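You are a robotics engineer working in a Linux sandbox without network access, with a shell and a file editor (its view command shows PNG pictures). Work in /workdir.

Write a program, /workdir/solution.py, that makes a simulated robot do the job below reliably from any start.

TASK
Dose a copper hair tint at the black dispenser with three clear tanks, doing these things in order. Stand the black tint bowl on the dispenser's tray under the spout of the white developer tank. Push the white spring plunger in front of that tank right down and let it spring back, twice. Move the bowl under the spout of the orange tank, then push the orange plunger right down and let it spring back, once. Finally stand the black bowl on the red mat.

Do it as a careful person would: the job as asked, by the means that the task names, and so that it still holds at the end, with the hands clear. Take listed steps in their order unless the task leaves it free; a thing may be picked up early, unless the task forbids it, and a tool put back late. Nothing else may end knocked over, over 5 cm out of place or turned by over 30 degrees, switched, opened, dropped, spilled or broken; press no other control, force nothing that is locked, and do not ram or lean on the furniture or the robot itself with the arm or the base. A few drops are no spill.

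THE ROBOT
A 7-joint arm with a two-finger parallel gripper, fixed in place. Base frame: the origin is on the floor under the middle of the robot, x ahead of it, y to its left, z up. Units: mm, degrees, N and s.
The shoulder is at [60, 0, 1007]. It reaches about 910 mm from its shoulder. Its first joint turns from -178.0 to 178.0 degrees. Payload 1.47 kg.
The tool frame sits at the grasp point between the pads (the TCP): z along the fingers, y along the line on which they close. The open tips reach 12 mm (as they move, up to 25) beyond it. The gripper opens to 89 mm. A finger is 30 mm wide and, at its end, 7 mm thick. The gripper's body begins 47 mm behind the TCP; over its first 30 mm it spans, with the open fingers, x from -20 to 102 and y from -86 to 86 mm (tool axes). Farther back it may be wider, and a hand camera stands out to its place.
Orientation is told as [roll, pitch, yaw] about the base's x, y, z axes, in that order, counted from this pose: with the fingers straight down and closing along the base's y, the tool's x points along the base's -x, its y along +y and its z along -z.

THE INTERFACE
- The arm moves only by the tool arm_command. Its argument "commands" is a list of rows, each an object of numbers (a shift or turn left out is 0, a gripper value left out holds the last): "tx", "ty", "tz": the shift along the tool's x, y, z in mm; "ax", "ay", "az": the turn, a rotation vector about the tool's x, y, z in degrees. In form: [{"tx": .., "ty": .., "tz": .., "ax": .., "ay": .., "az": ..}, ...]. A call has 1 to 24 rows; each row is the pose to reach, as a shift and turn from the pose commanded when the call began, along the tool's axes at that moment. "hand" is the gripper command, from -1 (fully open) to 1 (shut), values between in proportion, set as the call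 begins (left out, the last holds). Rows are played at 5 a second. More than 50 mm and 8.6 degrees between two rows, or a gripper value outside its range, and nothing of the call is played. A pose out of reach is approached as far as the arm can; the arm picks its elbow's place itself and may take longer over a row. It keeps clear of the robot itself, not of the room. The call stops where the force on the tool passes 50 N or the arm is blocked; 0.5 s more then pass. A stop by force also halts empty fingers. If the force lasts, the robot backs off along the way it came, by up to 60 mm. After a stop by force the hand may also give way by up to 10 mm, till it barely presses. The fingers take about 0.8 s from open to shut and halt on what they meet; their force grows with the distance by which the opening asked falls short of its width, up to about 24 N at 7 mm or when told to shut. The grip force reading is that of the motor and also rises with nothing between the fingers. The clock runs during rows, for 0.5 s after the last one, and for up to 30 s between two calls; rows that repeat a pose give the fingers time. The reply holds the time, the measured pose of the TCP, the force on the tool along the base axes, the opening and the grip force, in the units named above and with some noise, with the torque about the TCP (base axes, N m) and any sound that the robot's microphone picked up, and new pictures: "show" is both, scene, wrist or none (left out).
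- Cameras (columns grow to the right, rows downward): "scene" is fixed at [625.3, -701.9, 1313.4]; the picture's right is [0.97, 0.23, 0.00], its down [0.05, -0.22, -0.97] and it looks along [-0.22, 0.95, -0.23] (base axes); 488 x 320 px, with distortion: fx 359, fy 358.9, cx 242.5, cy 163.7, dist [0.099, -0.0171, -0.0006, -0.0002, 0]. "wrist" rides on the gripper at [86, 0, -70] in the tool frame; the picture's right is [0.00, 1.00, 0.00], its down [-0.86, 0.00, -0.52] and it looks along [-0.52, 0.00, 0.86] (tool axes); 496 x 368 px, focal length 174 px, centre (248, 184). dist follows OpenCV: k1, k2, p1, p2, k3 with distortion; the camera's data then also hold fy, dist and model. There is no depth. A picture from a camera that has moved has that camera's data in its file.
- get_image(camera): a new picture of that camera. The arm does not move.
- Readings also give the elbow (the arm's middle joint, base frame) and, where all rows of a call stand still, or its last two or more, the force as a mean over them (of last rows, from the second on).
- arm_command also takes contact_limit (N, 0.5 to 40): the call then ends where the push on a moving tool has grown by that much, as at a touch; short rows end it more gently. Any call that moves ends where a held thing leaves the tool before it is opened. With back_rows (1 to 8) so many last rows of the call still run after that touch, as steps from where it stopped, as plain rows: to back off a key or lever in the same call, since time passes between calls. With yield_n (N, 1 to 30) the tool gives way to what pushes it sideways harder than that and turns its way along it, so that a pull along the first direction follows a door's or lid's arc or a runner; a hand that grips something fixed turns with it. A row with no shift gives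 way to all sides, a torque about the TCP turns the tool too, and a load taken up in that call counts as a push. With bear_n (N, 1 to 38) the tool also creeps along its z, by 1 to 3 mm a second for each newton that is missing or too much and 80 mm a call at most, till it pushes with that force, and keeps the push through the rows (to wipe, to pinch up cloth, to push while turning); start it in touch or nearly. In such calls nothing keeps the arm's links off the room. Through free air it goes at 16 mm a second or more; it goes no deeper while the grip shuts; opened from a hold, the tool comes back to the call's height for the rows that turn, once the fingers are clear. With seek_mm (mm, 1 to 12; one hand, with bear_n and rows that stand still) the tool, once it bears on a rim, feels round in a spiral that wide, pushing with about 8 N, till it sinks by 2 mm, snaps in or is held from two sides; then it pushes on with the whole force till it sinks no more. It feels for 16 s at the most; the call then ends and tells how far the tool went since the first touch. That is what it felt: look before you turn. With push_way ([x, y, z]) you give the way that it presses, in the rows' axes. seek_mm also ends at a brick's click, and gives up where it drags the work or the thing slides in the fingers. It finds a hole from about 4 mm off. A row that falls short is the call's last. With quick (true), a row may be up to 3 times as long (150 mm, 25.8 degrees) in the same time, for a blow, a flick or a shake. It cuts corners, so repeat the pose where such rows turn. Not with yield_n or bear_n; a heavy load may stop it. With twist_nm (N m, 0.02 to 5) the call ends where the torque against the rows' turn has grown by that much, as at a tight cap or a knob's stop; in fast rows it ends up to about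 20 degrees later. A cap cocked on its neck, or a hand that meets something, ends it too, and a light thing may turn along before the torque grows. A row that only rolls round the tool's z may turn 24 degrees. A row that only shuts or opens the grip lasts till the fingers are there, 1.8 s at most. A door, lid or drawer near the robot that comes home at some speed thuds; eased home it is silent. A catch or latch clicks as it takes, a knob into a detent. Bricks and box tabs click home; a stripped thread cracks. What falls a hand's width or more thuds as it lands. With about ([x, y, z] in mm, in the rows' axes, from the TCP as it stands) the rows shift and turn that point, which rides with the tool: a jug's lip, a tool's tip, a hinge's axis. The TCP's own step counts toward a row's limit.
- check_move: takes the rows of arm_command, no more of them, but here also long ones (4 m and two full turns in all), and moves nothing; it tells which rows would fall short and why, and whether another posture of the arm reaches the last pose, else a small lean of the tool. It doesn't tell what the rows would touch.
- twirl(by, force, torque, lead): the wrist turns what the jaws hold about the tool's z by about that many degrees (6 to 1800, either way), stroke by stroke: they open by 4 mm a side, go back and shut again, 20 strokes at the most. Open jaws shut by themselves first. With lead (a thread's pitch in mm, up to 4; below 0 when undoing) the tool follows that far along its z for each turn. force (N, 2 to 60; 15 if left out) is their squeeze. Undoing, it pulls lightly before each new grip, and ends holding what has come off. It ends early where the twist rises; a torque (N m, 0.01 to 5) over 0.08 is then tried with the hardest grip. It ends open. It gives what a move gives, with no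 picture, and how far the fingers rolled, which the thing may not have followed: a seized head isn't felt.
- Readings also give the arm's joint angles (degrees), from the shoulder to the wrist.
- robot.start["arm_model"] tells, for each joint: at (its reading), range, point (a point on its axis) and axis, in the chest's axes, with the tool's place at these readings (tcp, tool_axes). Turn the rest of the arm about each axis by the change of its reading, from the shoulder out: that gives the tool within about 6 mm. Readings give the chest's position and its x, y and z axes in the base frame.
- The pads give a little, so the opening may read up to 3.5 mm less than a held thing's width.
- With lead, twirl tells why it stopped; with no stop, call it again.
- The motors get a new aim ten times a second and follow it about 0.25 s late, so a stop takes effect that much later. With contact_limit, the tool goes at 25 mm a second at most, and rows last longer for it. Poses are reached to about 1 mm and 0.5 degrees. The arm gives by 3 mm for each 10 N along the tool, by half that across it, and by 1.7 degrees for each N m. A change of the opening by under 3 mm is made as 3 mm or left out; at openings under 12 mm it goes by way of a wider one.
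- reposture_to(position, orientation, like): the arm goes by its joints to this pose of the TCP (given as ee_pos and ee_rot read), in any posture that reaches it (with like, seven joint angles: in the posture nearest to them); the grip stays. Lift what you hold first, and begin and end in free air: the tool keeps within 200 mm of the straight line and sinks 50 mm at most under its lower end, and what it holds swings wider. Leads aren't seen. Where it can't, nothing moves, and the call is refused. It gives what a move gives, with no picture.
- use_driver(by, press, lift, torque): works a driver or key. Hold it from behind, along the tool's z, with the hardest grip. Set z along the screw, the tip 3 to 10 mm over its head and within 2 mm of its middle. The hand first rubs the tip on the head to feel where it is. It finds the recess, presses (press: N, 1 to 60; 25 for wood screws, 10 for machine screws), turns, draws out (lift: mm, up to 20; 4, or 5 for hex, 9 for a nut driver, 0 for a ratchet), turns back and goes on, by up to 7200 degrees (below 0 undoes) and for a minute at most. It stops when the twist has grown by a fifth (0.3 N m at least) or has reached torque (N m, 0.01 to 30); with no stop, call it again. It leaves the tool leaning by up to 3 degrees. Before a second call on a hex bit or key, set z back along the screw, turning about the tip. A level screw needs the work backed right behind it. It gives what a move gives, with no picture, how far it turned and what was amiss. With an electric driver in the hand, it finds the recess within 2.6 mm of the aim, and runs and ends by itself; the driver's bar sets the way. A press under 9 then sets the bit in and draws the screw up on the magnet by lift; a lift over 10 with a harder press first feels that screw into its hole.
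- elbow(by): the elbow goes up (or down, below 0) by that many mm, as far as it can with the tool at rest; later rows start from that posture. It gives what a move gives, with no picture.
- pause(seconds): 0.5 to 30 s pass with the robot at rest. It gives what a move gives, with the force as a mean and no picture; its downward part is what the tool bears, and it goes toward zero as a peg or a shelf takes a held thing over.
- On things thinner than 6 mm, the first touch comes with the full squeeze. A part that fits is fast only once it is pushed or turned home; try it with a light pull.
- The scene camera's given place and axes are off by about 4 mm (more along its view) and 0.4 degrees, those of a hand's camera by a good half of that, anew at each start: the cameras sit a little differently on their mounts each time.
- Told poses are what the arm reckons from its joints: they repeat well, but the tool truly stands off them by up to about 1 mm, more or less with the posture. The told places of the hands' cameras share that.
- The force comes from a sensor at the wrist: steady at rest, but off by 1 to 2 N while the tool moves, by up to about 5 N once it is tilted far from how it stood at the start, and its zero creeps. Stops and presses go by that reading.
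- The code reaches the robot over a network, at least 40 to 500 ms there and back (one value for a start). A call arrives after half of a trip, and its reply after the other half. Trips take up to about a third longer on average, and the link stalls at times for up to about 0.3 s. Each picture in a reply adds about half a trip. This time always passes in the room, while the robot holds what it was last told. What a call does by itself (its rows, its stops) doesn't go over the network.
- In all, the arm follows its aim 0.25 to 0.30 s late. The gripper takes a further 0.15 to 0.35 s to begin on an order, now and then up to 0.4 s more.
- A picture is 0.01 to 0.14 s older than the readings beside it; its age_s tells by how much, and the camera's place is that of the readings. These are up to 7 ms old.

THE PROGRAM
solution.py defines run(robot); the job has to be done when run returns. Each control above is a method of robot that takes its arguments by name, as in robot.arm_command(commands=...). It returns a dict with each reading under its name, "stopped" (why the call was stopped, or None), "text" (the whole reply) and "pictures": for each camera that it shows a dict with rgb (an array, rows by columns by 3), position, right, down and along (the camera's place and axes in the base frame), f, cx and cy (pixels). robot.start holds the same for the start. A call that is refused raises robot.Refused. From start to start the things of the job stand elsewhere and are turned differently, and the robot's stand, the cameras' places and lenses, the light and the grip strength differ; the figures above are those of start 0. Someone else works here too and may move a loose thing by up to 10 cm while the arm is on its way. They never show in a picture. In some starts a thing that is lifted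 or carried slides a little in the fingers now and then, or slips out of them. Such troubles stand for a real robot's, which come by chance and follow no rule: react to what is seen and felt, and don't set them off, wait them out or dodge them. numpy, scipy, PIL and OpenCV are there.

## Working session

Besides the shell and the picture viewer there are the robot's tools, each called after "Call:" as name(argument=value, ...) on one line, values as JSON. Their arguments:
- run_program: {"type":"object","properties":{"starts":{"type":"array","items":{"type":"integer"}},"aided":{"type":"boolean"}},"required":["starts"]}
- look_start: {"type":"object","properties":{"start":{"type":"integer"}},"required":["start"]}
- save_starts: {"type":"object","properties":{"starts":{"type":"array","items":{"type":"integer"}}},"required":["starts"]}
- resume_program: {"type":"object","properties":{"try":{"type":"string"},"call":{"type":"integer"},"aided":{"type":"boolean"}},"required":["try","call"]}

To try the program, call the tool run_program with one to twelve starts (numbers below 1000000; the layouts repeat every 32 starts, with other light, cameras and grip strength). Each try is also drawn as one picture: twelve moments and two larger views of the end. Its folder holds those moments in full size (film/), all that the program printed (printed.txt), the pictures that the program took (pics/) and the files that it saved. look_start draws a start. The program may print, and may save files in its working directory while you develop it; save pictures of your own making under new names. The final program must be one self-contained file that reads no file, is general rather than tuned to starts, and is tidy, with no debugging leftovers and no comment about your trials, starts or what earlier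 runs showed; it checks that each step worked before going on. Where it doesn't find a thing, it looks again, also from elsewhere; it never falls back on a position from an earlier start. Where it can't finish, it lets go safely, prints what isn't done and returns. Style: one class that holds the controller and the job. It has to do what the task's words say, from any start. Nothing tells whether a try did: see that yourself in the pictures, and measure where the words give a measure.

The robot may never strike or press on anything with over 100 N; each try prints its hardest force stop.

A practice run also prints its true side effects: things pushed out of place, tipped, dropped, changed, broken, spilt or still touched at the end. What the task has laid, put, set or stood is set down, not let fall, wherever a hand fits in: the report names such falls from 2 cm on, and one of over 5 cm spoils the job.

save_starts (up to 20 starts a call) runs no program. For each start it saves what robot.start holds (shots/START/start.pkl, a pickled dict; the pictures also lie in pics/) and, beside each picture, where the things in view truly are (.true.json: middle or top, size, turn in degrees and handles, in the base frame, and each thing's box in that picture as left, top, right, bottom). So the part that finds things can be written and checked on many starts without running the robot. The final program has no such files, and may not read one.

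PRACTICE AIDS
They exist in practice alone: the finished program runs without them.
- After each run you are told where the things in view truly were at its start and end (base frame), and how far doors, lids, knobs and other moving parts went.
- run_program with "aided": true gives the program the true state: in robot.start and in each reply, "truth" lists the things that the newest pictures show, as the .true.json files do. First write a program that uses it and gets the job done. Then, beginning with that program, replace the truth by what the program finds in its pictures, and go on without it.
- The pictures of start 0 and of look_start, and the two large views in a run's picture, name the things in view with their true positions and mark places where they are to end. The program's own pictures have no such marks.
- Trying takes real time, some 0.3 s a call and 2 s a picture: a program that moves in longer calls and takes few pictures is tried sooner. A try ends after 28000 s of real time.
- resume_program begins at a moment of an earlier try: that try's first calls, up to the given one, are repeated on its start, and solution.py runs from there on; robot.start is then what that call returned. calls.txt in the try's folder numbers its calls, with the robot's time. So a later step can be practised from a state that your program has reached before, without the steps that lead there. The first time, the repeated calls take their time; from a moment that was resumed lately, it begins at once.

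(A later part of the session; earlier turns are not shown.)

View /workdir/v/ends.png

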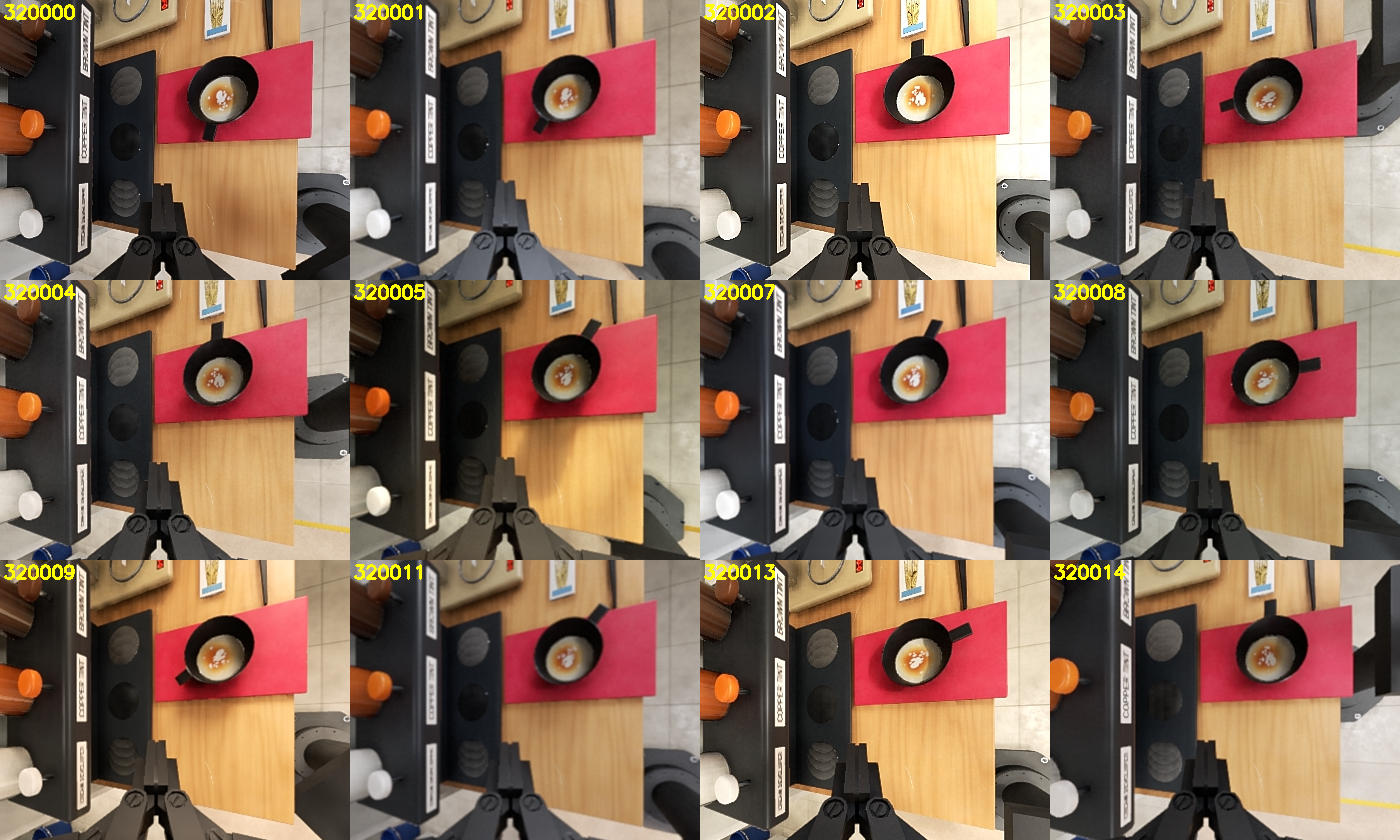

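```bash
cd /workdir; for d in runs/012_*; do echo $d $(ls $d/pics/*_wrist.png | wc -l); done; python - <<'E'
import cv2,numpy as np
ims=[]
for k in (53,67,70,81,84,86,98,105):
    im=cv2.imread('runs/012_start320009/pics/%03d_wrist.png'%k); im=(255*(im/255.)**0.6).astype(np.uint8)
    im=cv2.resize(im,(372,276),interpolation=cv2.INTER_AREA); cv2.putText(im,str(k),(3,18),0,0.6,(0,255,255),2); ims.append(im)
cv2.imwrite('v/m.png',np.vstack([np.hstack(ims[:4]),np.hstack(ims[4:])]))
E
sed -n 46,80p runs/012_start320009/calls.txt | tr '\n' ';'
```

```text
runs/012_start320000 18
runs/012_start320001 18
runs/012_start320002 18
runs/012_start320003 18
runs/012_start320004 18
runs/012_start320005 18
runs/012_start320007 18
runs/012_start320008 18
runs/012_start320009 21
runs/012_start320011 18
runs/012_start320013 18
runs/012_start320014 18
46 105.0 s arm_command;47 110.4 s reposture_to;48 112.0 s reposture_to;49 114.8 s arm_command;50 115.6 s arm_command;51 119.1 s arm_command;52 120.0 s arm_command;53 124.2 s arm_command;54 126.7 s arm_command;55 128.0 s arm_command;56 131.3 s arm_command;57 132.5 s arm_command;58 135.0 s arm_command;59 136.7 s arm_command;60 139.2 s arm_command;61 140.1 s arm_command;62 145.2 s reposture_to;63 146.1 s arm_command;64 149.4 s arm_command;65 150.3 s arm_command;66 154.3 s arm_command;67 156.8 s arm_command;68 158.1 s arm_command;69 159.4 s arm_command;70 161.4 s arm_command;71 163.0 s arm_command;72 165.3 s arm_command;73 167.0 s arm_command;74 169.5 s arm_command;75 170.4 s arm_command;76 173.7 s arm_command;77 176.6 s reposture_to;78 178.6 s reposture_to;79 180.7 s reposture_to;80 182.7 s reposture_to;
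```

View /workdir/v/m.png

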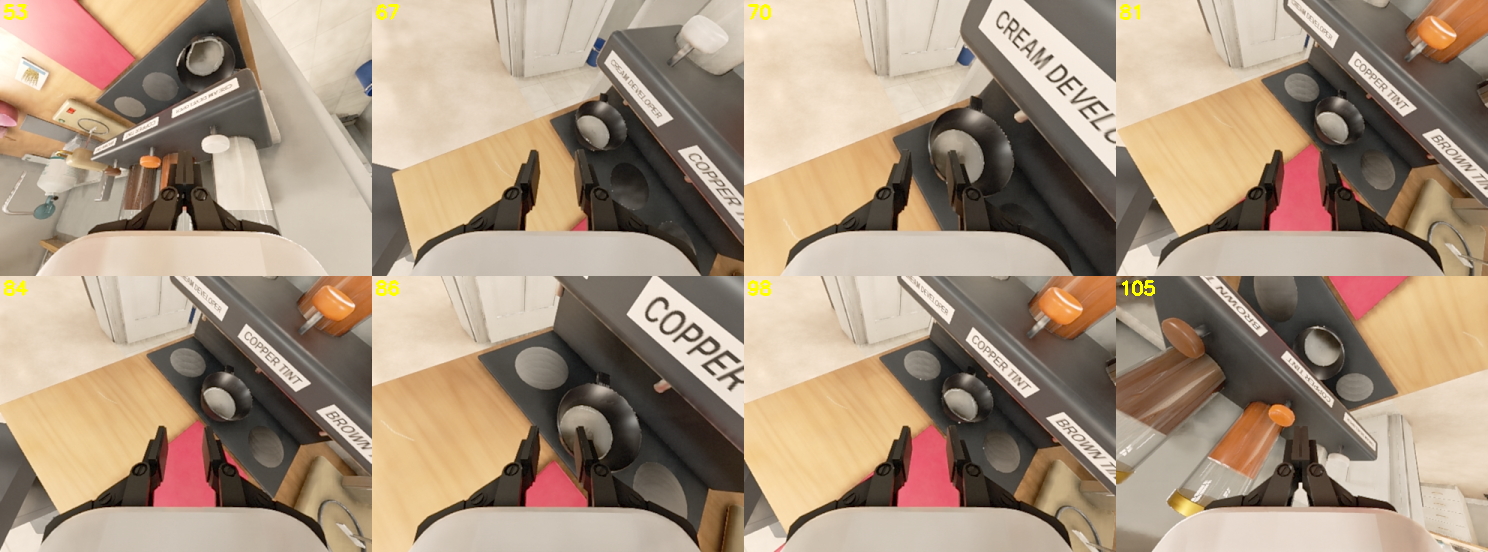

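Call:
run_program(starts=[320015,320018,320019,320020,320021,320022,320023,320025,320006,320010])

```text
start 320015: the program ran to its end; ended at 222 s after 97 calls; force stops 0; side effects: none; picture: runs/013_start320015/film.png
truly, at the start (base frame, mm): tint bowl middle [315.0, -378.0, 905.0], turned -32.0 degrees; tray under the cream developer spout top [474.0, -580.0, 892.0], turned -135.0 degrees; cream developer pump middle [474.0, -580.0, 1113.0], slid to -0.0 (shut 0.0, open 22.0); tray under the copper tint spout top [371.0, -682.0, 892.0], turned -135.0 degrees; copper tint pump middle [371.0, -682.0, 1113.0], slid to -0.0 (shut 0.0, open 22.0); heat mat middle [151.0, -568.0, 883.0], turned -135.0 degrees
truly, at the end (base frame, mm): tint bowl middle [140.0, -577.0, 912.0], turned -116.0 degrees; tray under the cream developer spout top [474.0, -580.0, 892.0], turned -135.0 degrees; cream developer pump middle [474.0, -580.0, 1113.0], slid to -0.0 (shut 0.0, open 22.0); tray under the copper tint spout top [371.0, -682.0, 892.0], turned -135.0 degrees; copper tint pump middle [371.0, -682.0, 1113.0], slid to -0.0 (shut 0.0, open 22.0); heat mat middle [151.0, -568.0, 883.0], turned -135.0 degrees; brown tint pump middle [269.0, -785.0, 1113.0], slid to -0.0 (shut 0.0, open 22.0); tint dispenser middle [396.0, -707.0, 1072.0], turned -135.0 degrees
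truly, parts that move: cream developer pump slides from 0 (shut) to 22 (open) mm: -0 at the start, -0 to 22 on the way, -0 at the end; copper tint pump slides from 0 (shut) to 22 (open) mm: -0 at the start, -0 to 22 on the way, -0 at the end; brown tint pump slides from 0 (shut) to 22 (open) mm: -0 at the start, -0 to -0 on the way, -0 at the end; tinting chest first drawer slides from 0 (shut) to 376 (open) mm: 0 at the start, 0 to 0 on the way, 0 at the end; tint mixer paddle turns from 0 (shut) to 360 (open) degrees: -0 at the start, -0 to -0 on the way, -0 at the end; tint mixer head slides from 0 (shut) to 105 (open) mm: -0 at the start, -0 to -0 on the way, -0 at the end; tinting chest second drawer slides from 0 (shut) to 376 (open) mm: 0 at the start, 0 to 0 on the way, 0 at the end
The tint is dosed and the bowl stands on the mat.

start 320018: the program ran to its end; ended at 222 s after 98 calls; force stops 0; side effects: none; picture: runs/013_start320018/film.png
truly, at the start (base frame, mm): tint bowl middle [419.0, -85.0, 905.0], turned 90.0 degrees; tray under the cream developer spout top [695.0, -125.0, 892.0], turned -90.0 degrees; cream developer pump middle [695.0, -125.0, 1113.0], slid to -0.0 (shut 0.0, open 22.0); tray under the copper tint spout top [695.0, -270.0, 892.0], turned -90.0 degrees; copper tint pump middle [695.0, -270.0, 1113.0], slid to -0.0 (shut 0.0, open 22.0); heat mat middle [459.0, -345.0, 883.0], turned -90.0 degrees
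truly, at the end (base frame, mm): tint bowl middle [467.0, -334.0, 912.0], turned 53.0 degrees; tray under the cream developer spout top [695.0, -125.0, 892.0], turned -90.0 degrees; cream developer pump middle [695.0, -125.0, 1113.0], slid to -0.0 (shut 0.0, open 22.0); tray under the copper tint spout top [695.0, -270.0, 892.0], turned -90.0 degrees; copper tint pump middle [695.0, -270.0, 1113.0], slid to -0.0 (shut 0.0, open 22.0); heat mat middle [459.0, -345.0, 883.0], turned -90.0 degrees; brown tint pump middle [695.0, -415.0, 1113.0], slid to -0.0 (shut 0.0, open 22.0); tint dispenser middle [730.0, -270.0, 1072.0], turned -90.0 degrees
truly, parts that move: cream developer pump slides from 0 (shut) to 22 (open) mm: -0 at the start, -0 to 22 on the way, -0 at the end; copper tint pump slides from 0 (shut) to 22 (open) mm: -0 at the start, -0 to 22 on the way, -0 at the end; brown tint pump slides from 0 (shut) to 22 (open) mm: -0 at the start, -0 to -0 on the way, -0 at the end; tinting chest first drawer slides from 0 (shut) to 376 (open) mm: 0 at the start, 0 to 0 on the way, 0 at the end; tint mixer paddle turns from 0 (shut) to 360 (open) degrees: -0 at the start, -0 to -0 on the way, -0 at the end; tint mixer head slides from 0 (shut) to 105 (open) mm: -0 at the start, -0 to -0 on the way, -0 at the end; tint mixer start button slides from 0 (shut) to 2 (open) mm: -0 at the start, -0 to -0 on the way, -0 at the end
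The tint is dosed and the bowl stands on the mat.

start 320019: the program ran to its end; ended at 227 s after 104 calls; force stops 0; side effects: none; picture: runs/013_start320019/film.png
truly, at the start (base frame, mm): tint bowl middle [388.0, -411.0, 905.0], turned 90.0 degrees; tray under the cream developer spout top [425.0, -645.0, 892.0], turned 180.0 degrees; cream developer pump middle [425.0, -645.0, 1113.0], slid to -0.0 (shut 0.0, open 22.0); tray under the copper tint spout top [280.0, -645.0, 892.0], turned 180.0 degrees; copper tint pump middle [280.0, -645.0, 1113.0], slid to -0.0 (shut 0.0, open 22.0); heat mat middle [205.0, -409.0, 883.0], turned 180.0 degrees; brown tint pump middle [135.0, -645.0, 1113.0], slid to -0.0 (shut 0.0, open 22.0); tint brush middle [20.0, -329.0, 884.0], turned -177.0 degrees; test strand tile middle [20.0, -420.0, 883.0], turned 180.0 degrees; tint mixer head middle [-70.0, -653.0, 1040.0], slid to -0.0 (shut 0.0, open 105.0)
truly, at the end (base frame, mm): tint bowl middle [226.0, -402.0, 912.0], turned 20.0 degrees; tray under the cream developer spout top [425.0, -645.0, 892.0], turned 180.0 degrees; cream developer pump middle [425.0, -645.0, 1113.0], slid to -0.0 (shut 0.0, open 22.0); tray under the copper tint spout top [280.0, -645.0, 892.0], turned 180.0 degrees; copper tint pump middle [280.0, -645.0, 1113.0], slid to -0.0 (shut 0.0, open 22.0); heat mat middle [205.0, -409.0, 883.0], turned 180.0 degrees; brown tint pump middle [135.0, -645.0, 1113.0], slid to -0.0 (shut 0.0, open 22.0); tint dispenser middle [280.0, -680.0, 1072.0], turned 180.0 degrees
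truly, parts that move: cream developer pump slides from 0 (shut) to 22 (open) mm: -0 at the start, -0 to 22 on the way, -0 at the end; copper tint pump slides from 0 (shut) to 22 (open) mm: -0 at the start, -0 to 22 on the way, -0 at the end; brown tint pump slides from 0 (shut) to 22 (open) mm: -0 at the start, -0 to -0 on the way, -0 at the end; tint mixer head slides from 0 (shut) to 105 (open) mm: -0 at the start, -0 to -0 on the way, -0 at the end; tint mixer paddle turns from 0 (shut) to 360 (open) degrees: -0 at the start, -0 to -0 on the way, -0 at the end; tint mixer start button slides from 0 (shut) to 2 (open) mm: -0 at the start, -0 to -0 on the way, -0 at the end; tinting chest first drawer slides from 0 (shut) to 376 (open) mm: 0 at the start, 0 to 0 on the way, 0 at the end; tinting chest second drawer slides from 0 (shut) to 376 (open) mm: 0 at the start, 0 to 0 on the way, 0 at the end
The tint is dosed and the bowl stands on the mat.

start 320020: the program ran to its end; ended at 261 s after 104 calls; force stops 0; side effects: none; picture: runs/013_start320020/film.png
truly, at the start (base frame, mm): tint bowl middle [687.0, 14.0, 905.0], turned -67.0 degrees; tray under the cream developer spout top [827.0, -156.0, 892.0], turned -135.0 degrees; cream developer pump middle [827.0, -156.0, 1113.0], slid to -0.0 (shut 0.0, open 22.0); tray under the copper tint spout top [725.0, -258.0, 892.0], turned -135.0 degrees; copper tint pump middle [725.0, -258.0, 1113.0], slid to -0.0 (shut 0.0, open 22.0); heat mat middle [505.0, -144.0, 883.0], turned -135.0 degrees; brown tint pump middle [622.0, -361.0, 1113.0], slid to -0.0 (shut 0.0, open 22.0); tint brush middle [318.0, -219.0, 884.0], turned -132.0 degrees; test strand tile middle [382.0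, -283.0, 883.0], turned -135.0 degrees; tint mixer head middle [483.0, -511.0, 1040.0], slid to -0.0 (shut 0.0, open 105.0)
truly, at the end (base frame, mm): tint bowl middle [499.0, -159.0, 912.0], turned -107.0 degrees; tray under the cream developer spout top [827.0, -156.0, 892.0], turned -135.0 degrees; cream developer pump middle [827.0, -156.0, 1113.0], slid to -0.0 (shut 0.0, open 22.0); tray under the copper tint spout top [725.0, -258.0, 892.0], turned -135.0 degrees; copper tint pump middle [725.0, -258.0, 1113.0], slid to -0.0 (shut 0.0, open 22.0); heat mat middle [505.0, -144.0, 883.0], turned -135.0 degrees; brown tint pump middle [622.0, -361.0, 1113.0], slid to -0.0 (shut 0.0, open 22.0); tint dispenser middle [750.0, -283.0, 1072.0], turned -135.0 degrees; test strand tile middle [382.0, -283.0, 883.0], turned -135.0 degrees; tint brush middle [318.0, -219.0, 884.0], turned -132.0 degrees
truly, parts that move: cream developer pump slides from 0 (shut) to 22 (open) mm: -0 at the start, -0 to 22 on the way, -0 at the end; copper tint pump slides from 0 (shut) to 22 (open) mm: -0 at the start, -0 to 22 on the way, -0 at the end; brown tint pump slides from 0 (shut) to 22 (open) mm: -0 at the start, -0 to -0 on the way, -0 at the end; tint mixer head slides from 0 (shut) to 105 (open) mm: -0 at the start, -0 to -0 on the way, -0 at the end; tint mixer paddle turns from 0 (shut) to 360 (open) degrees: -0 at the start, -0 to -0 on the way, -0 at the end; tint mixer start button slides from 0 (shut) to 2 (open) mm: -0 at the start, -0 to -0 on the way, -0 at the end; tinting chest first drawer slides from 0 (shut) to 376 (open) mm: 0 at the start, 0 to 0 on the way, 0 at the end
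The tint is dosed and the bowl stands on the mat.

start 320021: the program ran to its end; ended at 215 s after 101 calls; force stops 0; side effects: none; picture: runs/013_start320021/film.png
truly, at the start (base frame, mm): tint bowl middle [563.0, 9.0, 905.0], turned -37.0 degrees; tray under the cream developer spout top [686.0, -155.0, 892.0], turned -135.0 degrees; cream developer pump middle [686.0, -155.0, 1113.0], slid to -0.0 (shut 0.0, open 22.0); tray under the copper tint spout top [583.0, -258.0, 892.0], turned -135.0 degrees; copper tint pump middle [583.0, -258.0, 1113.0], slid to -0.0 (shut 0.0, open 22.0); heat mat middle [363.0, -144.0, 883.0], turned -135.0 degrees; brown tint pump middle [481.0, -361.0, 1113.0], slid to -0.0 (shut 0.0, open 22.0)
truly, at the end (base frame, mm): tint bowl middle [374.0, -154.0, 912.0], turned -53.0 degrees; tray under the cream developer spout top [686.0, -155.0, 892.0], turned -135.0 degrees; cream developer pump middle [686.0, -155.0, 1113.0], slid to -0.0 (shut 0.0, open 22.0); tray under the copper tint spout top [583.0, -258.0, 892.0], turned -135.0 degrees; copper tint pump middle [583.0, -258.0, 1113.0], slid to -0.0 (shut 0.0, open 22.0); heat mat middle [363.0, -144.0, 883.0], turned -135.0 degrees; brown tint pump middle [481.0, -361.0, 1113.0], slid to -0.0 (shut 0.0, open 22.0); tint dispenser middle [608.0, -283.0, 1072.0], turned -135.0 degrees
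truly, parts that move: cream developer pump slides from 0 (shut) to 22 (open) mm: -0 at the start, -0 to 22 on the way, -0 at the end; copper tint pump slides from 0 (shut) to 22 (open) mm: -0 at the start, -0 to 22 on the way, -0 at the end; brown tint pump slides from 0 (shut) to 22 (open) mm: -0 at the start, -0 to -0 on the way, -0 at the end; tint mixer head slides from 0 (shut) to 105 (open) mm: -0 at the start, -0 to -0 on the way, -0 at the end; tint mixer paddle turns from 0 (shut) to 360 (open) degrees: -0 at the start, -0 to -0 on the way, -0 at the end; tinting chest first drawer slides from 0 (shut) to 376 (open) mm: 0 at the start, 0 to 0 on the way, 0 at the end; tinting chest second drawer slides from 0 (shut) to 376 (open) mm: 0 at the start, 0 to 0 on the way, 0 at the end; tint mixer start button slides from 0 (shut) to 2 (open) mm: -0 at the start, -0 to -0 on the way, -0 at the end
The tint is dosed and the bowl stands on the mat.

start 320022: the program ran to its end; ended at 267 s after 101 calls; force stops 0; side effects: none; picture: runs/013_start320022/film.png
truly, at the start (base frame, mm): tint bowl middle [531.0, -45.0, 905.0], turned 145.0 degrees; tray under the cream developer spout top [721.0, 120.0, 892.0], turned -45.0 degrees; cream developer pump middle [721.0, 120.0, 1113.0], slid to -0.0 (shut 0.0, open 22.0); tray under the copper tint spout top [824.0, 18.0, 892.0], turned -45.0 degrees; copper tint pump middle [824.0, 18.0, 1113.0], slid to -0.0 (shut 0.0, open 22.0); heat mat middle [710.0, -202.0, 883.0], turned -45.0 degrees
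truly, at the end (base frame, mm): tint bowl middle [710.0, -188.0, 912.0], turned 89.0 degrees; tray under the cream developer spout top [721.0, 121.0, 892.0], turned -45.0 degrees; cream developer pump middle [721.0, 121.0, 1113.0], slid to -0.0 (shut 0.0, open 22.0); tray under the copper tint spout top [824.0, 18.0, 892.0], turned -45.0 degrees; copper tint pump middle [824.0, 18.0, 1113.0], slid to -0.0 (shut 0.0, open 22.0); heat mat middle [710.0, -202.0, 883.0], turned -45.0 degrees; brown tint pump middle [926.0, -84.0, 1113.0], slid to -0.0 (shut 0.0, open 22.0); tint dispenser middle [849.0, 43.0, 1072.0], turned -45.0 degrees
truly, parts that move: cream developer pump slides from 0 (shut) to 22 (open) mm: -0 at the start, -0 to 22 on the way, -0 at the end; copper tint pump slides from 0 (shut) to 22 (open) mm: -0 at the start, -0 to 22 on the way, -0 at the end; brown tint pump slides from 0 (shut) to 22 (open) mm: -0 at the start, -0 to -0 on the way, -0 at the end; tinting chest first drawer slides from 0 (shut) to 376 (open) mm: 0 at the start, 0 to 0 on the way, 0 at the end; tinting chest second drawer slides from 0 (shut) to 376 (open) mm: 0 at the start, 0 to 0 on the way, 0 at the end; tint mixer paddle turns from 0 (shut) to 360 (open) degrees: -0 at the start, -0 to -0 on the way, -0 at the end; tint mixer head slides from 0 (shut) to 105 (open) mm: -0 at the start, -0 to -0 on the way, -0 at the end; tint mixer start button slides from 0 (shut) to 2 (open) mm: -0 at the start, -0 to -0 on the way, -0 at the end
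The tint is dosed and the bowl stands on the mat.

start 320023: the program ran to its end; ended at 240 s after 95 calls; force stops 0; side effects: none; picture: runs/013_start320023/film.png
truly, at the start (base frame, mm): tint bowl middle [371.0, -295.0, 905.0], turned -80.0 degrees; tray under the cream developer spout top [545.0, -509.0, 892.0], turned -135.0 degrees; cream developer pump middle [545.0, -509.0, 1113.0], slid to -0.0 (shut 0.0, open 22.0); tray under the copper tint spout top [442.0, -612.0, 892.0], turned -135.0 degrees; copper tint pump middle [442.0, -612.0, 1113.0], slid to -0.0 (shut 0.0, open 22.0); heat mat middle [222.0, -498.0, 883.0], turned -135.0 degrees
truly, at the end (base frame, mm): tint bowl middle [208.0, -498.0, 912.0], turned -166.0 degrees; tray under the cream developer spout top [545.0, -509.0, 892.0], turned -135.0 degrees; cream developer pump middle [545.0, -509.0, 1113.0], slid to -0.0 (shut 0.0, open 22.0); tray under the copper tint spout top [442.0, -612.0, 892.0], turned -135.0 degrees; copper tint pump middle [442.0, -612.0, 1113.0], slid to -0.0 (shut 0.0, open 22.0); heat mat middle [222.0, -498.0, 883.0], turned -135.0 degrees; brown tint pump middle [340.0, -714.0, 1113.0], slid to -0.0 (shut 0.0, open 22.0); tint dispenser middle [467.0, -636.0, 1072.0], turned -135.0 degrees
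truly, parts that move: cream developer pump slides from 0 (shut) to 22 (open) mm: -0 at the start, -0 to 22 on the way, -0 at the end; copper tint pump slides from 0 (shut) to 22 (open) mm: -0 at the start, -0 to 22 on the way, -0 at the end; brown tint pump slides from 0 (shut) to 22 (open) mm: -0 at the start, -0 to -0 on the way, -0 at the end; tinting chest first drawer slides from 0 (shut) to 376 (open) mm: 0 at the start, 0 to 0 on the way, 0 at the end; tint mixer paddle turns from 0 (shut) to 360 (open) degrees: -0 at the start, -0 to -0 on the way, -0 at the end; tint mixer head slides from 0 (shut) to 105 (open) mm: -0 at the start, -0 to -0 on the way, -0 at the end; tinting chest second drawer slides from 0 (shut) to 376 (open) mm: 0 at the start, 0 to 0 on the way, 0 at the end; tint mixer start button slides from 0 (shut) to 2 (open) mm: -0 at the start, -0 to -0 on the way, -0 at the end
The tint is dosed and the bowl stands on the mat.

start 320025: the program ran to its end; ended at 236 s after 97 calls; force stops 0; side effects: none; picture: runs/013_start320025/film.png
truly, at the start (base frame, mm): tint bowl middle [433.0, -331.0, 905.0], turned -45.0 degrees; tray under the cream developer spout top [651.0, -92.0, 892.0], turned -45.0 degrees; cream developer pump middle [651.0, -92.0, 1113.0], slid to -0.0 (shut 0.0, open 22.0); tray under the copper tint spout top [753.0, -194.0, 892.0], turned -45.0 degrees; copper tint pump middle [753.0, -194.0, 1113.0], slid to -0.0 (shut 0.0, open 22.0); heat mat middle [639.0, -414.0, 883.0], turned -45.0 degrees
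truly, at the end (base frame, mm): tint bowl middle [649.0, -426.0, 912.0], turned -40.0 degrees; tray under the cream developer spout top [651.0, -92.0, 892.0], turned -45.0 degrees; cream developer pump middle [651.0, -92.0, 1113.0], slid to -0.0 (shut 0.0, open 22.0); tray under the copper tint spout top [753.0, -194.0, 892.0], turned -45.0 degrees; copper tint pump middle [753.0, -194.0, 1113.0], slid to -0.0 (shut 0.0, open 22.0); heat mat middle [639.0, -414.0, 883.0], turned -45.0 degrees; brown tint pump middle [856.0, -297.0, 1113.0], slid to -0.0 (shut 0.0, open 22.0); tint dispenser middle [778.0, -169.0, 1072.0], turned -45.0 degrees
truly, parts that move: cream developer pump slides from 0 (shut) to 22 (open) mm: -0 at the start, -0 to 22 on the way, -0 at the end; copper tint pump slides from 0 (shut) to 22 (open) mm: -0 at the start, -0 to 22 on the way, -0 at the end; brown tint pump slides from 0 (shut) to 22 (open) mm: -0 at the start, -0 to -0 on the way, -0 at the end; tinting chest first drawer slides from 0 (shut) to 376 (open) mm: 0 at the start, 0 to 0 on the way, 0 at the end; tinting chest second drawer slides from 0 (shut) to 376 (open) mm: 0 at the start, 0 to 0 on the way, 0 at the end; tint mixer paddle turns from 0 (shut) to 360 (open) degrees: -0 at the start, -0 to -0 on the way, -0 at the end; tint mixer head slides from 0 (shut) to 105 (open) mm: -0 at the start, -0 to -0 on the way, -0 at the end; tint mixer start button slides from 0 (shut) to 2 (open) mm: -0 at the start, -0 to -0 on the way, -0 at the end
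The tint is dosed and the bowl stands on the mat.

start 320006: the program ran to its end; ended at 267 s after 99 calls; force stops 0; side effects: none; picture: runs/013_start320006/film.png
truly, at the start (base frame, mm): tint bowl middle [347.0, -455.0, 905.0], turned 93.0 degrees; tray under the cream developer spout top [325.0, -745.0, 892.0], turned 180.0 degrees; cream developer pump middle [325.0, -745.0, 1113.0], slid to -0.0 (shut 0.0, open 22.0); tray under the copper tint spout top [180.0, -745.0, 892.0], turned 180.0 degrees; copper tint pump middle [180.0, -745.0, 1113.0], slid to -0.0 (shut 0.0, open 22.0); heat mat middle [105.0, -509.0, 883.0], turned 180.0 degrees
truly, at the end (base frame, mm): tint bowl middle [123.0, -506.0, 912.0], turned 10.0 degrees; tray under the cream developer spout top [325.0, -745.0, 892.0], turned 180.0 degrees; cream developer pump middle [325.0, -745.0, 1113.0], slid to -0.0 (shut 0.0, open 22.0); tray under the copper tint spout top [180.0, -745.0, 892.0], turned 180.0 degrees; copper tint pump middle [180.0, -745.0, 1113.0], slid to -0.0 (shut 0.0, open 22.0); heat mat middle [105.0, -509.0, 883.0], turned 180.0 degrees; brown tint pump middle [35.0, -745.0, 1113.0], slid to -0.0 (shut 0.0, open 22.0); tint dispenser middle [180.0, -780.0, 1072.0], turned 180.0 degrees
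truly, parts that move: cream developer pump slides from 0 (shut) to 22 (open) mm: -0 at the start, -0 to 22 on the way, -0 at the end; copper tint pump slides from 0 (shut) to 22 (open) mm: -0 at the start, -0 to 22 on the way, -0 at the end; brown tint pump slides from 0 (shut) to 22 (open) mm: -0 at the start, -0 to -0 on the way, -0 at the end; tinting chest first drawer slides from 0 (shut) to 376 (open) mm: 0 at the start, 0 to 0 on the way, 0 at the end; tinting chest second drawer slides from 0 (shut) to 376 (open) mm: 0 at the start, 0 to 0 on the way, 0 at the end; tint mixer paddle turns from 0 (shut) to 360 (open) degrees: -0 at the start, -0 to -0 on the way, -0 at the end; tint mixer head slides from 0 (shut) to 105 (open) mm: -0 at the start, -0 to -0 on the way, -0 at the end; tint mixer start button slides from 0 (shut) to 2 (open) mm: -0 at the start, -0 to -0 on the way, -0 at the end
The tint is dosed and the bowl stands on the mat.

start 320010: the program ran to its end; ended at 215 s after 96 calls; force stops 0; side effects: none; picture: runs/013_start320010/film.png
truly, at the start (base frame, mm): tint bowl middle [567.0, 3.0, 905.0], turned -22.0 degrees; tray under the cream developer spout top [845.0, 25.0, 892.0], turned -90.0 degrees; cream developer pump middle [845.0, 25.0, 1113.0], slid to -0.0 (shut 0.0, open 22.0); tray under the copper tint spout top [845.0, -120.0, 892.0], turned -90.0 degrees; copper tint pump middle [845.0, -120.0, 1113.0], slid to -0.0 (shut 0.0, open 22.0); heat mat middle [609.0, -195.0, 883.0], turned -90.0 degrees
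truly, at the end (base frame, mm): tint bowl middle [611.0, -209.0, 912.0], turned -88.0 degrees; tray under the cream developer spout top [845.0, 25.0, 892.0], turned -90.0 degrees; cream developer pump middle [845.0, 25.0, 1113.0], slid to -0.0 (shut 0.0, open 22.0); tray under the copper tint spout top [845.0, -120.0, 892.0], turned -90.0 degrees; copper tint pump middle [845.0, -120.0, 1113.0], slid to -0.0 (shut 0.0, open 22.0); heat mat middle [609.0, -195.0, 883.0], turned -90.0 degrees; brown tint pump middle [845.0, -265.0, 1113.0], slid to -0.0 (shut 0.0, open 22.0); tint dispenser middle [880.0, -120.0, 1072.0], turned -90.0 degrees
truly, parts that move: cream developer pump slides from 0 (shut) to 22 (open) mm: -0 at the start, -0 to 22 on the way, -0 at the end; copper tint pump slides from 0 (shut) to 22 (open) mm: -0 at the start, -0 to 22 on the way, -0 at the end; brown tint pump slides from 0 (shut) to 22 (open) mm: -0 at the start, -0 to -0 on the way, -0 at the end; tinting chest first drawer slides from 0 (shut) to 376 (open) mm: 0 at the start, 0 to 0 on the way, 0 at the end; tint mixer paddle turns from 0 (shut) to 360 (open) degrees: -0 at the start, -0 to -0 on the way, -0 at the end; tint mixer head slides from 0 (shut) to 105 (open) mm: -0 at the start, -0 to -0 on the way, -0 at the end; tint mixer start button slides from 0 (shut) to 2 (open) mm: -0 at the start, -0 to -0 on the way, -0 at the end
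The tint is dosed and the bowl stands on the mat.
```

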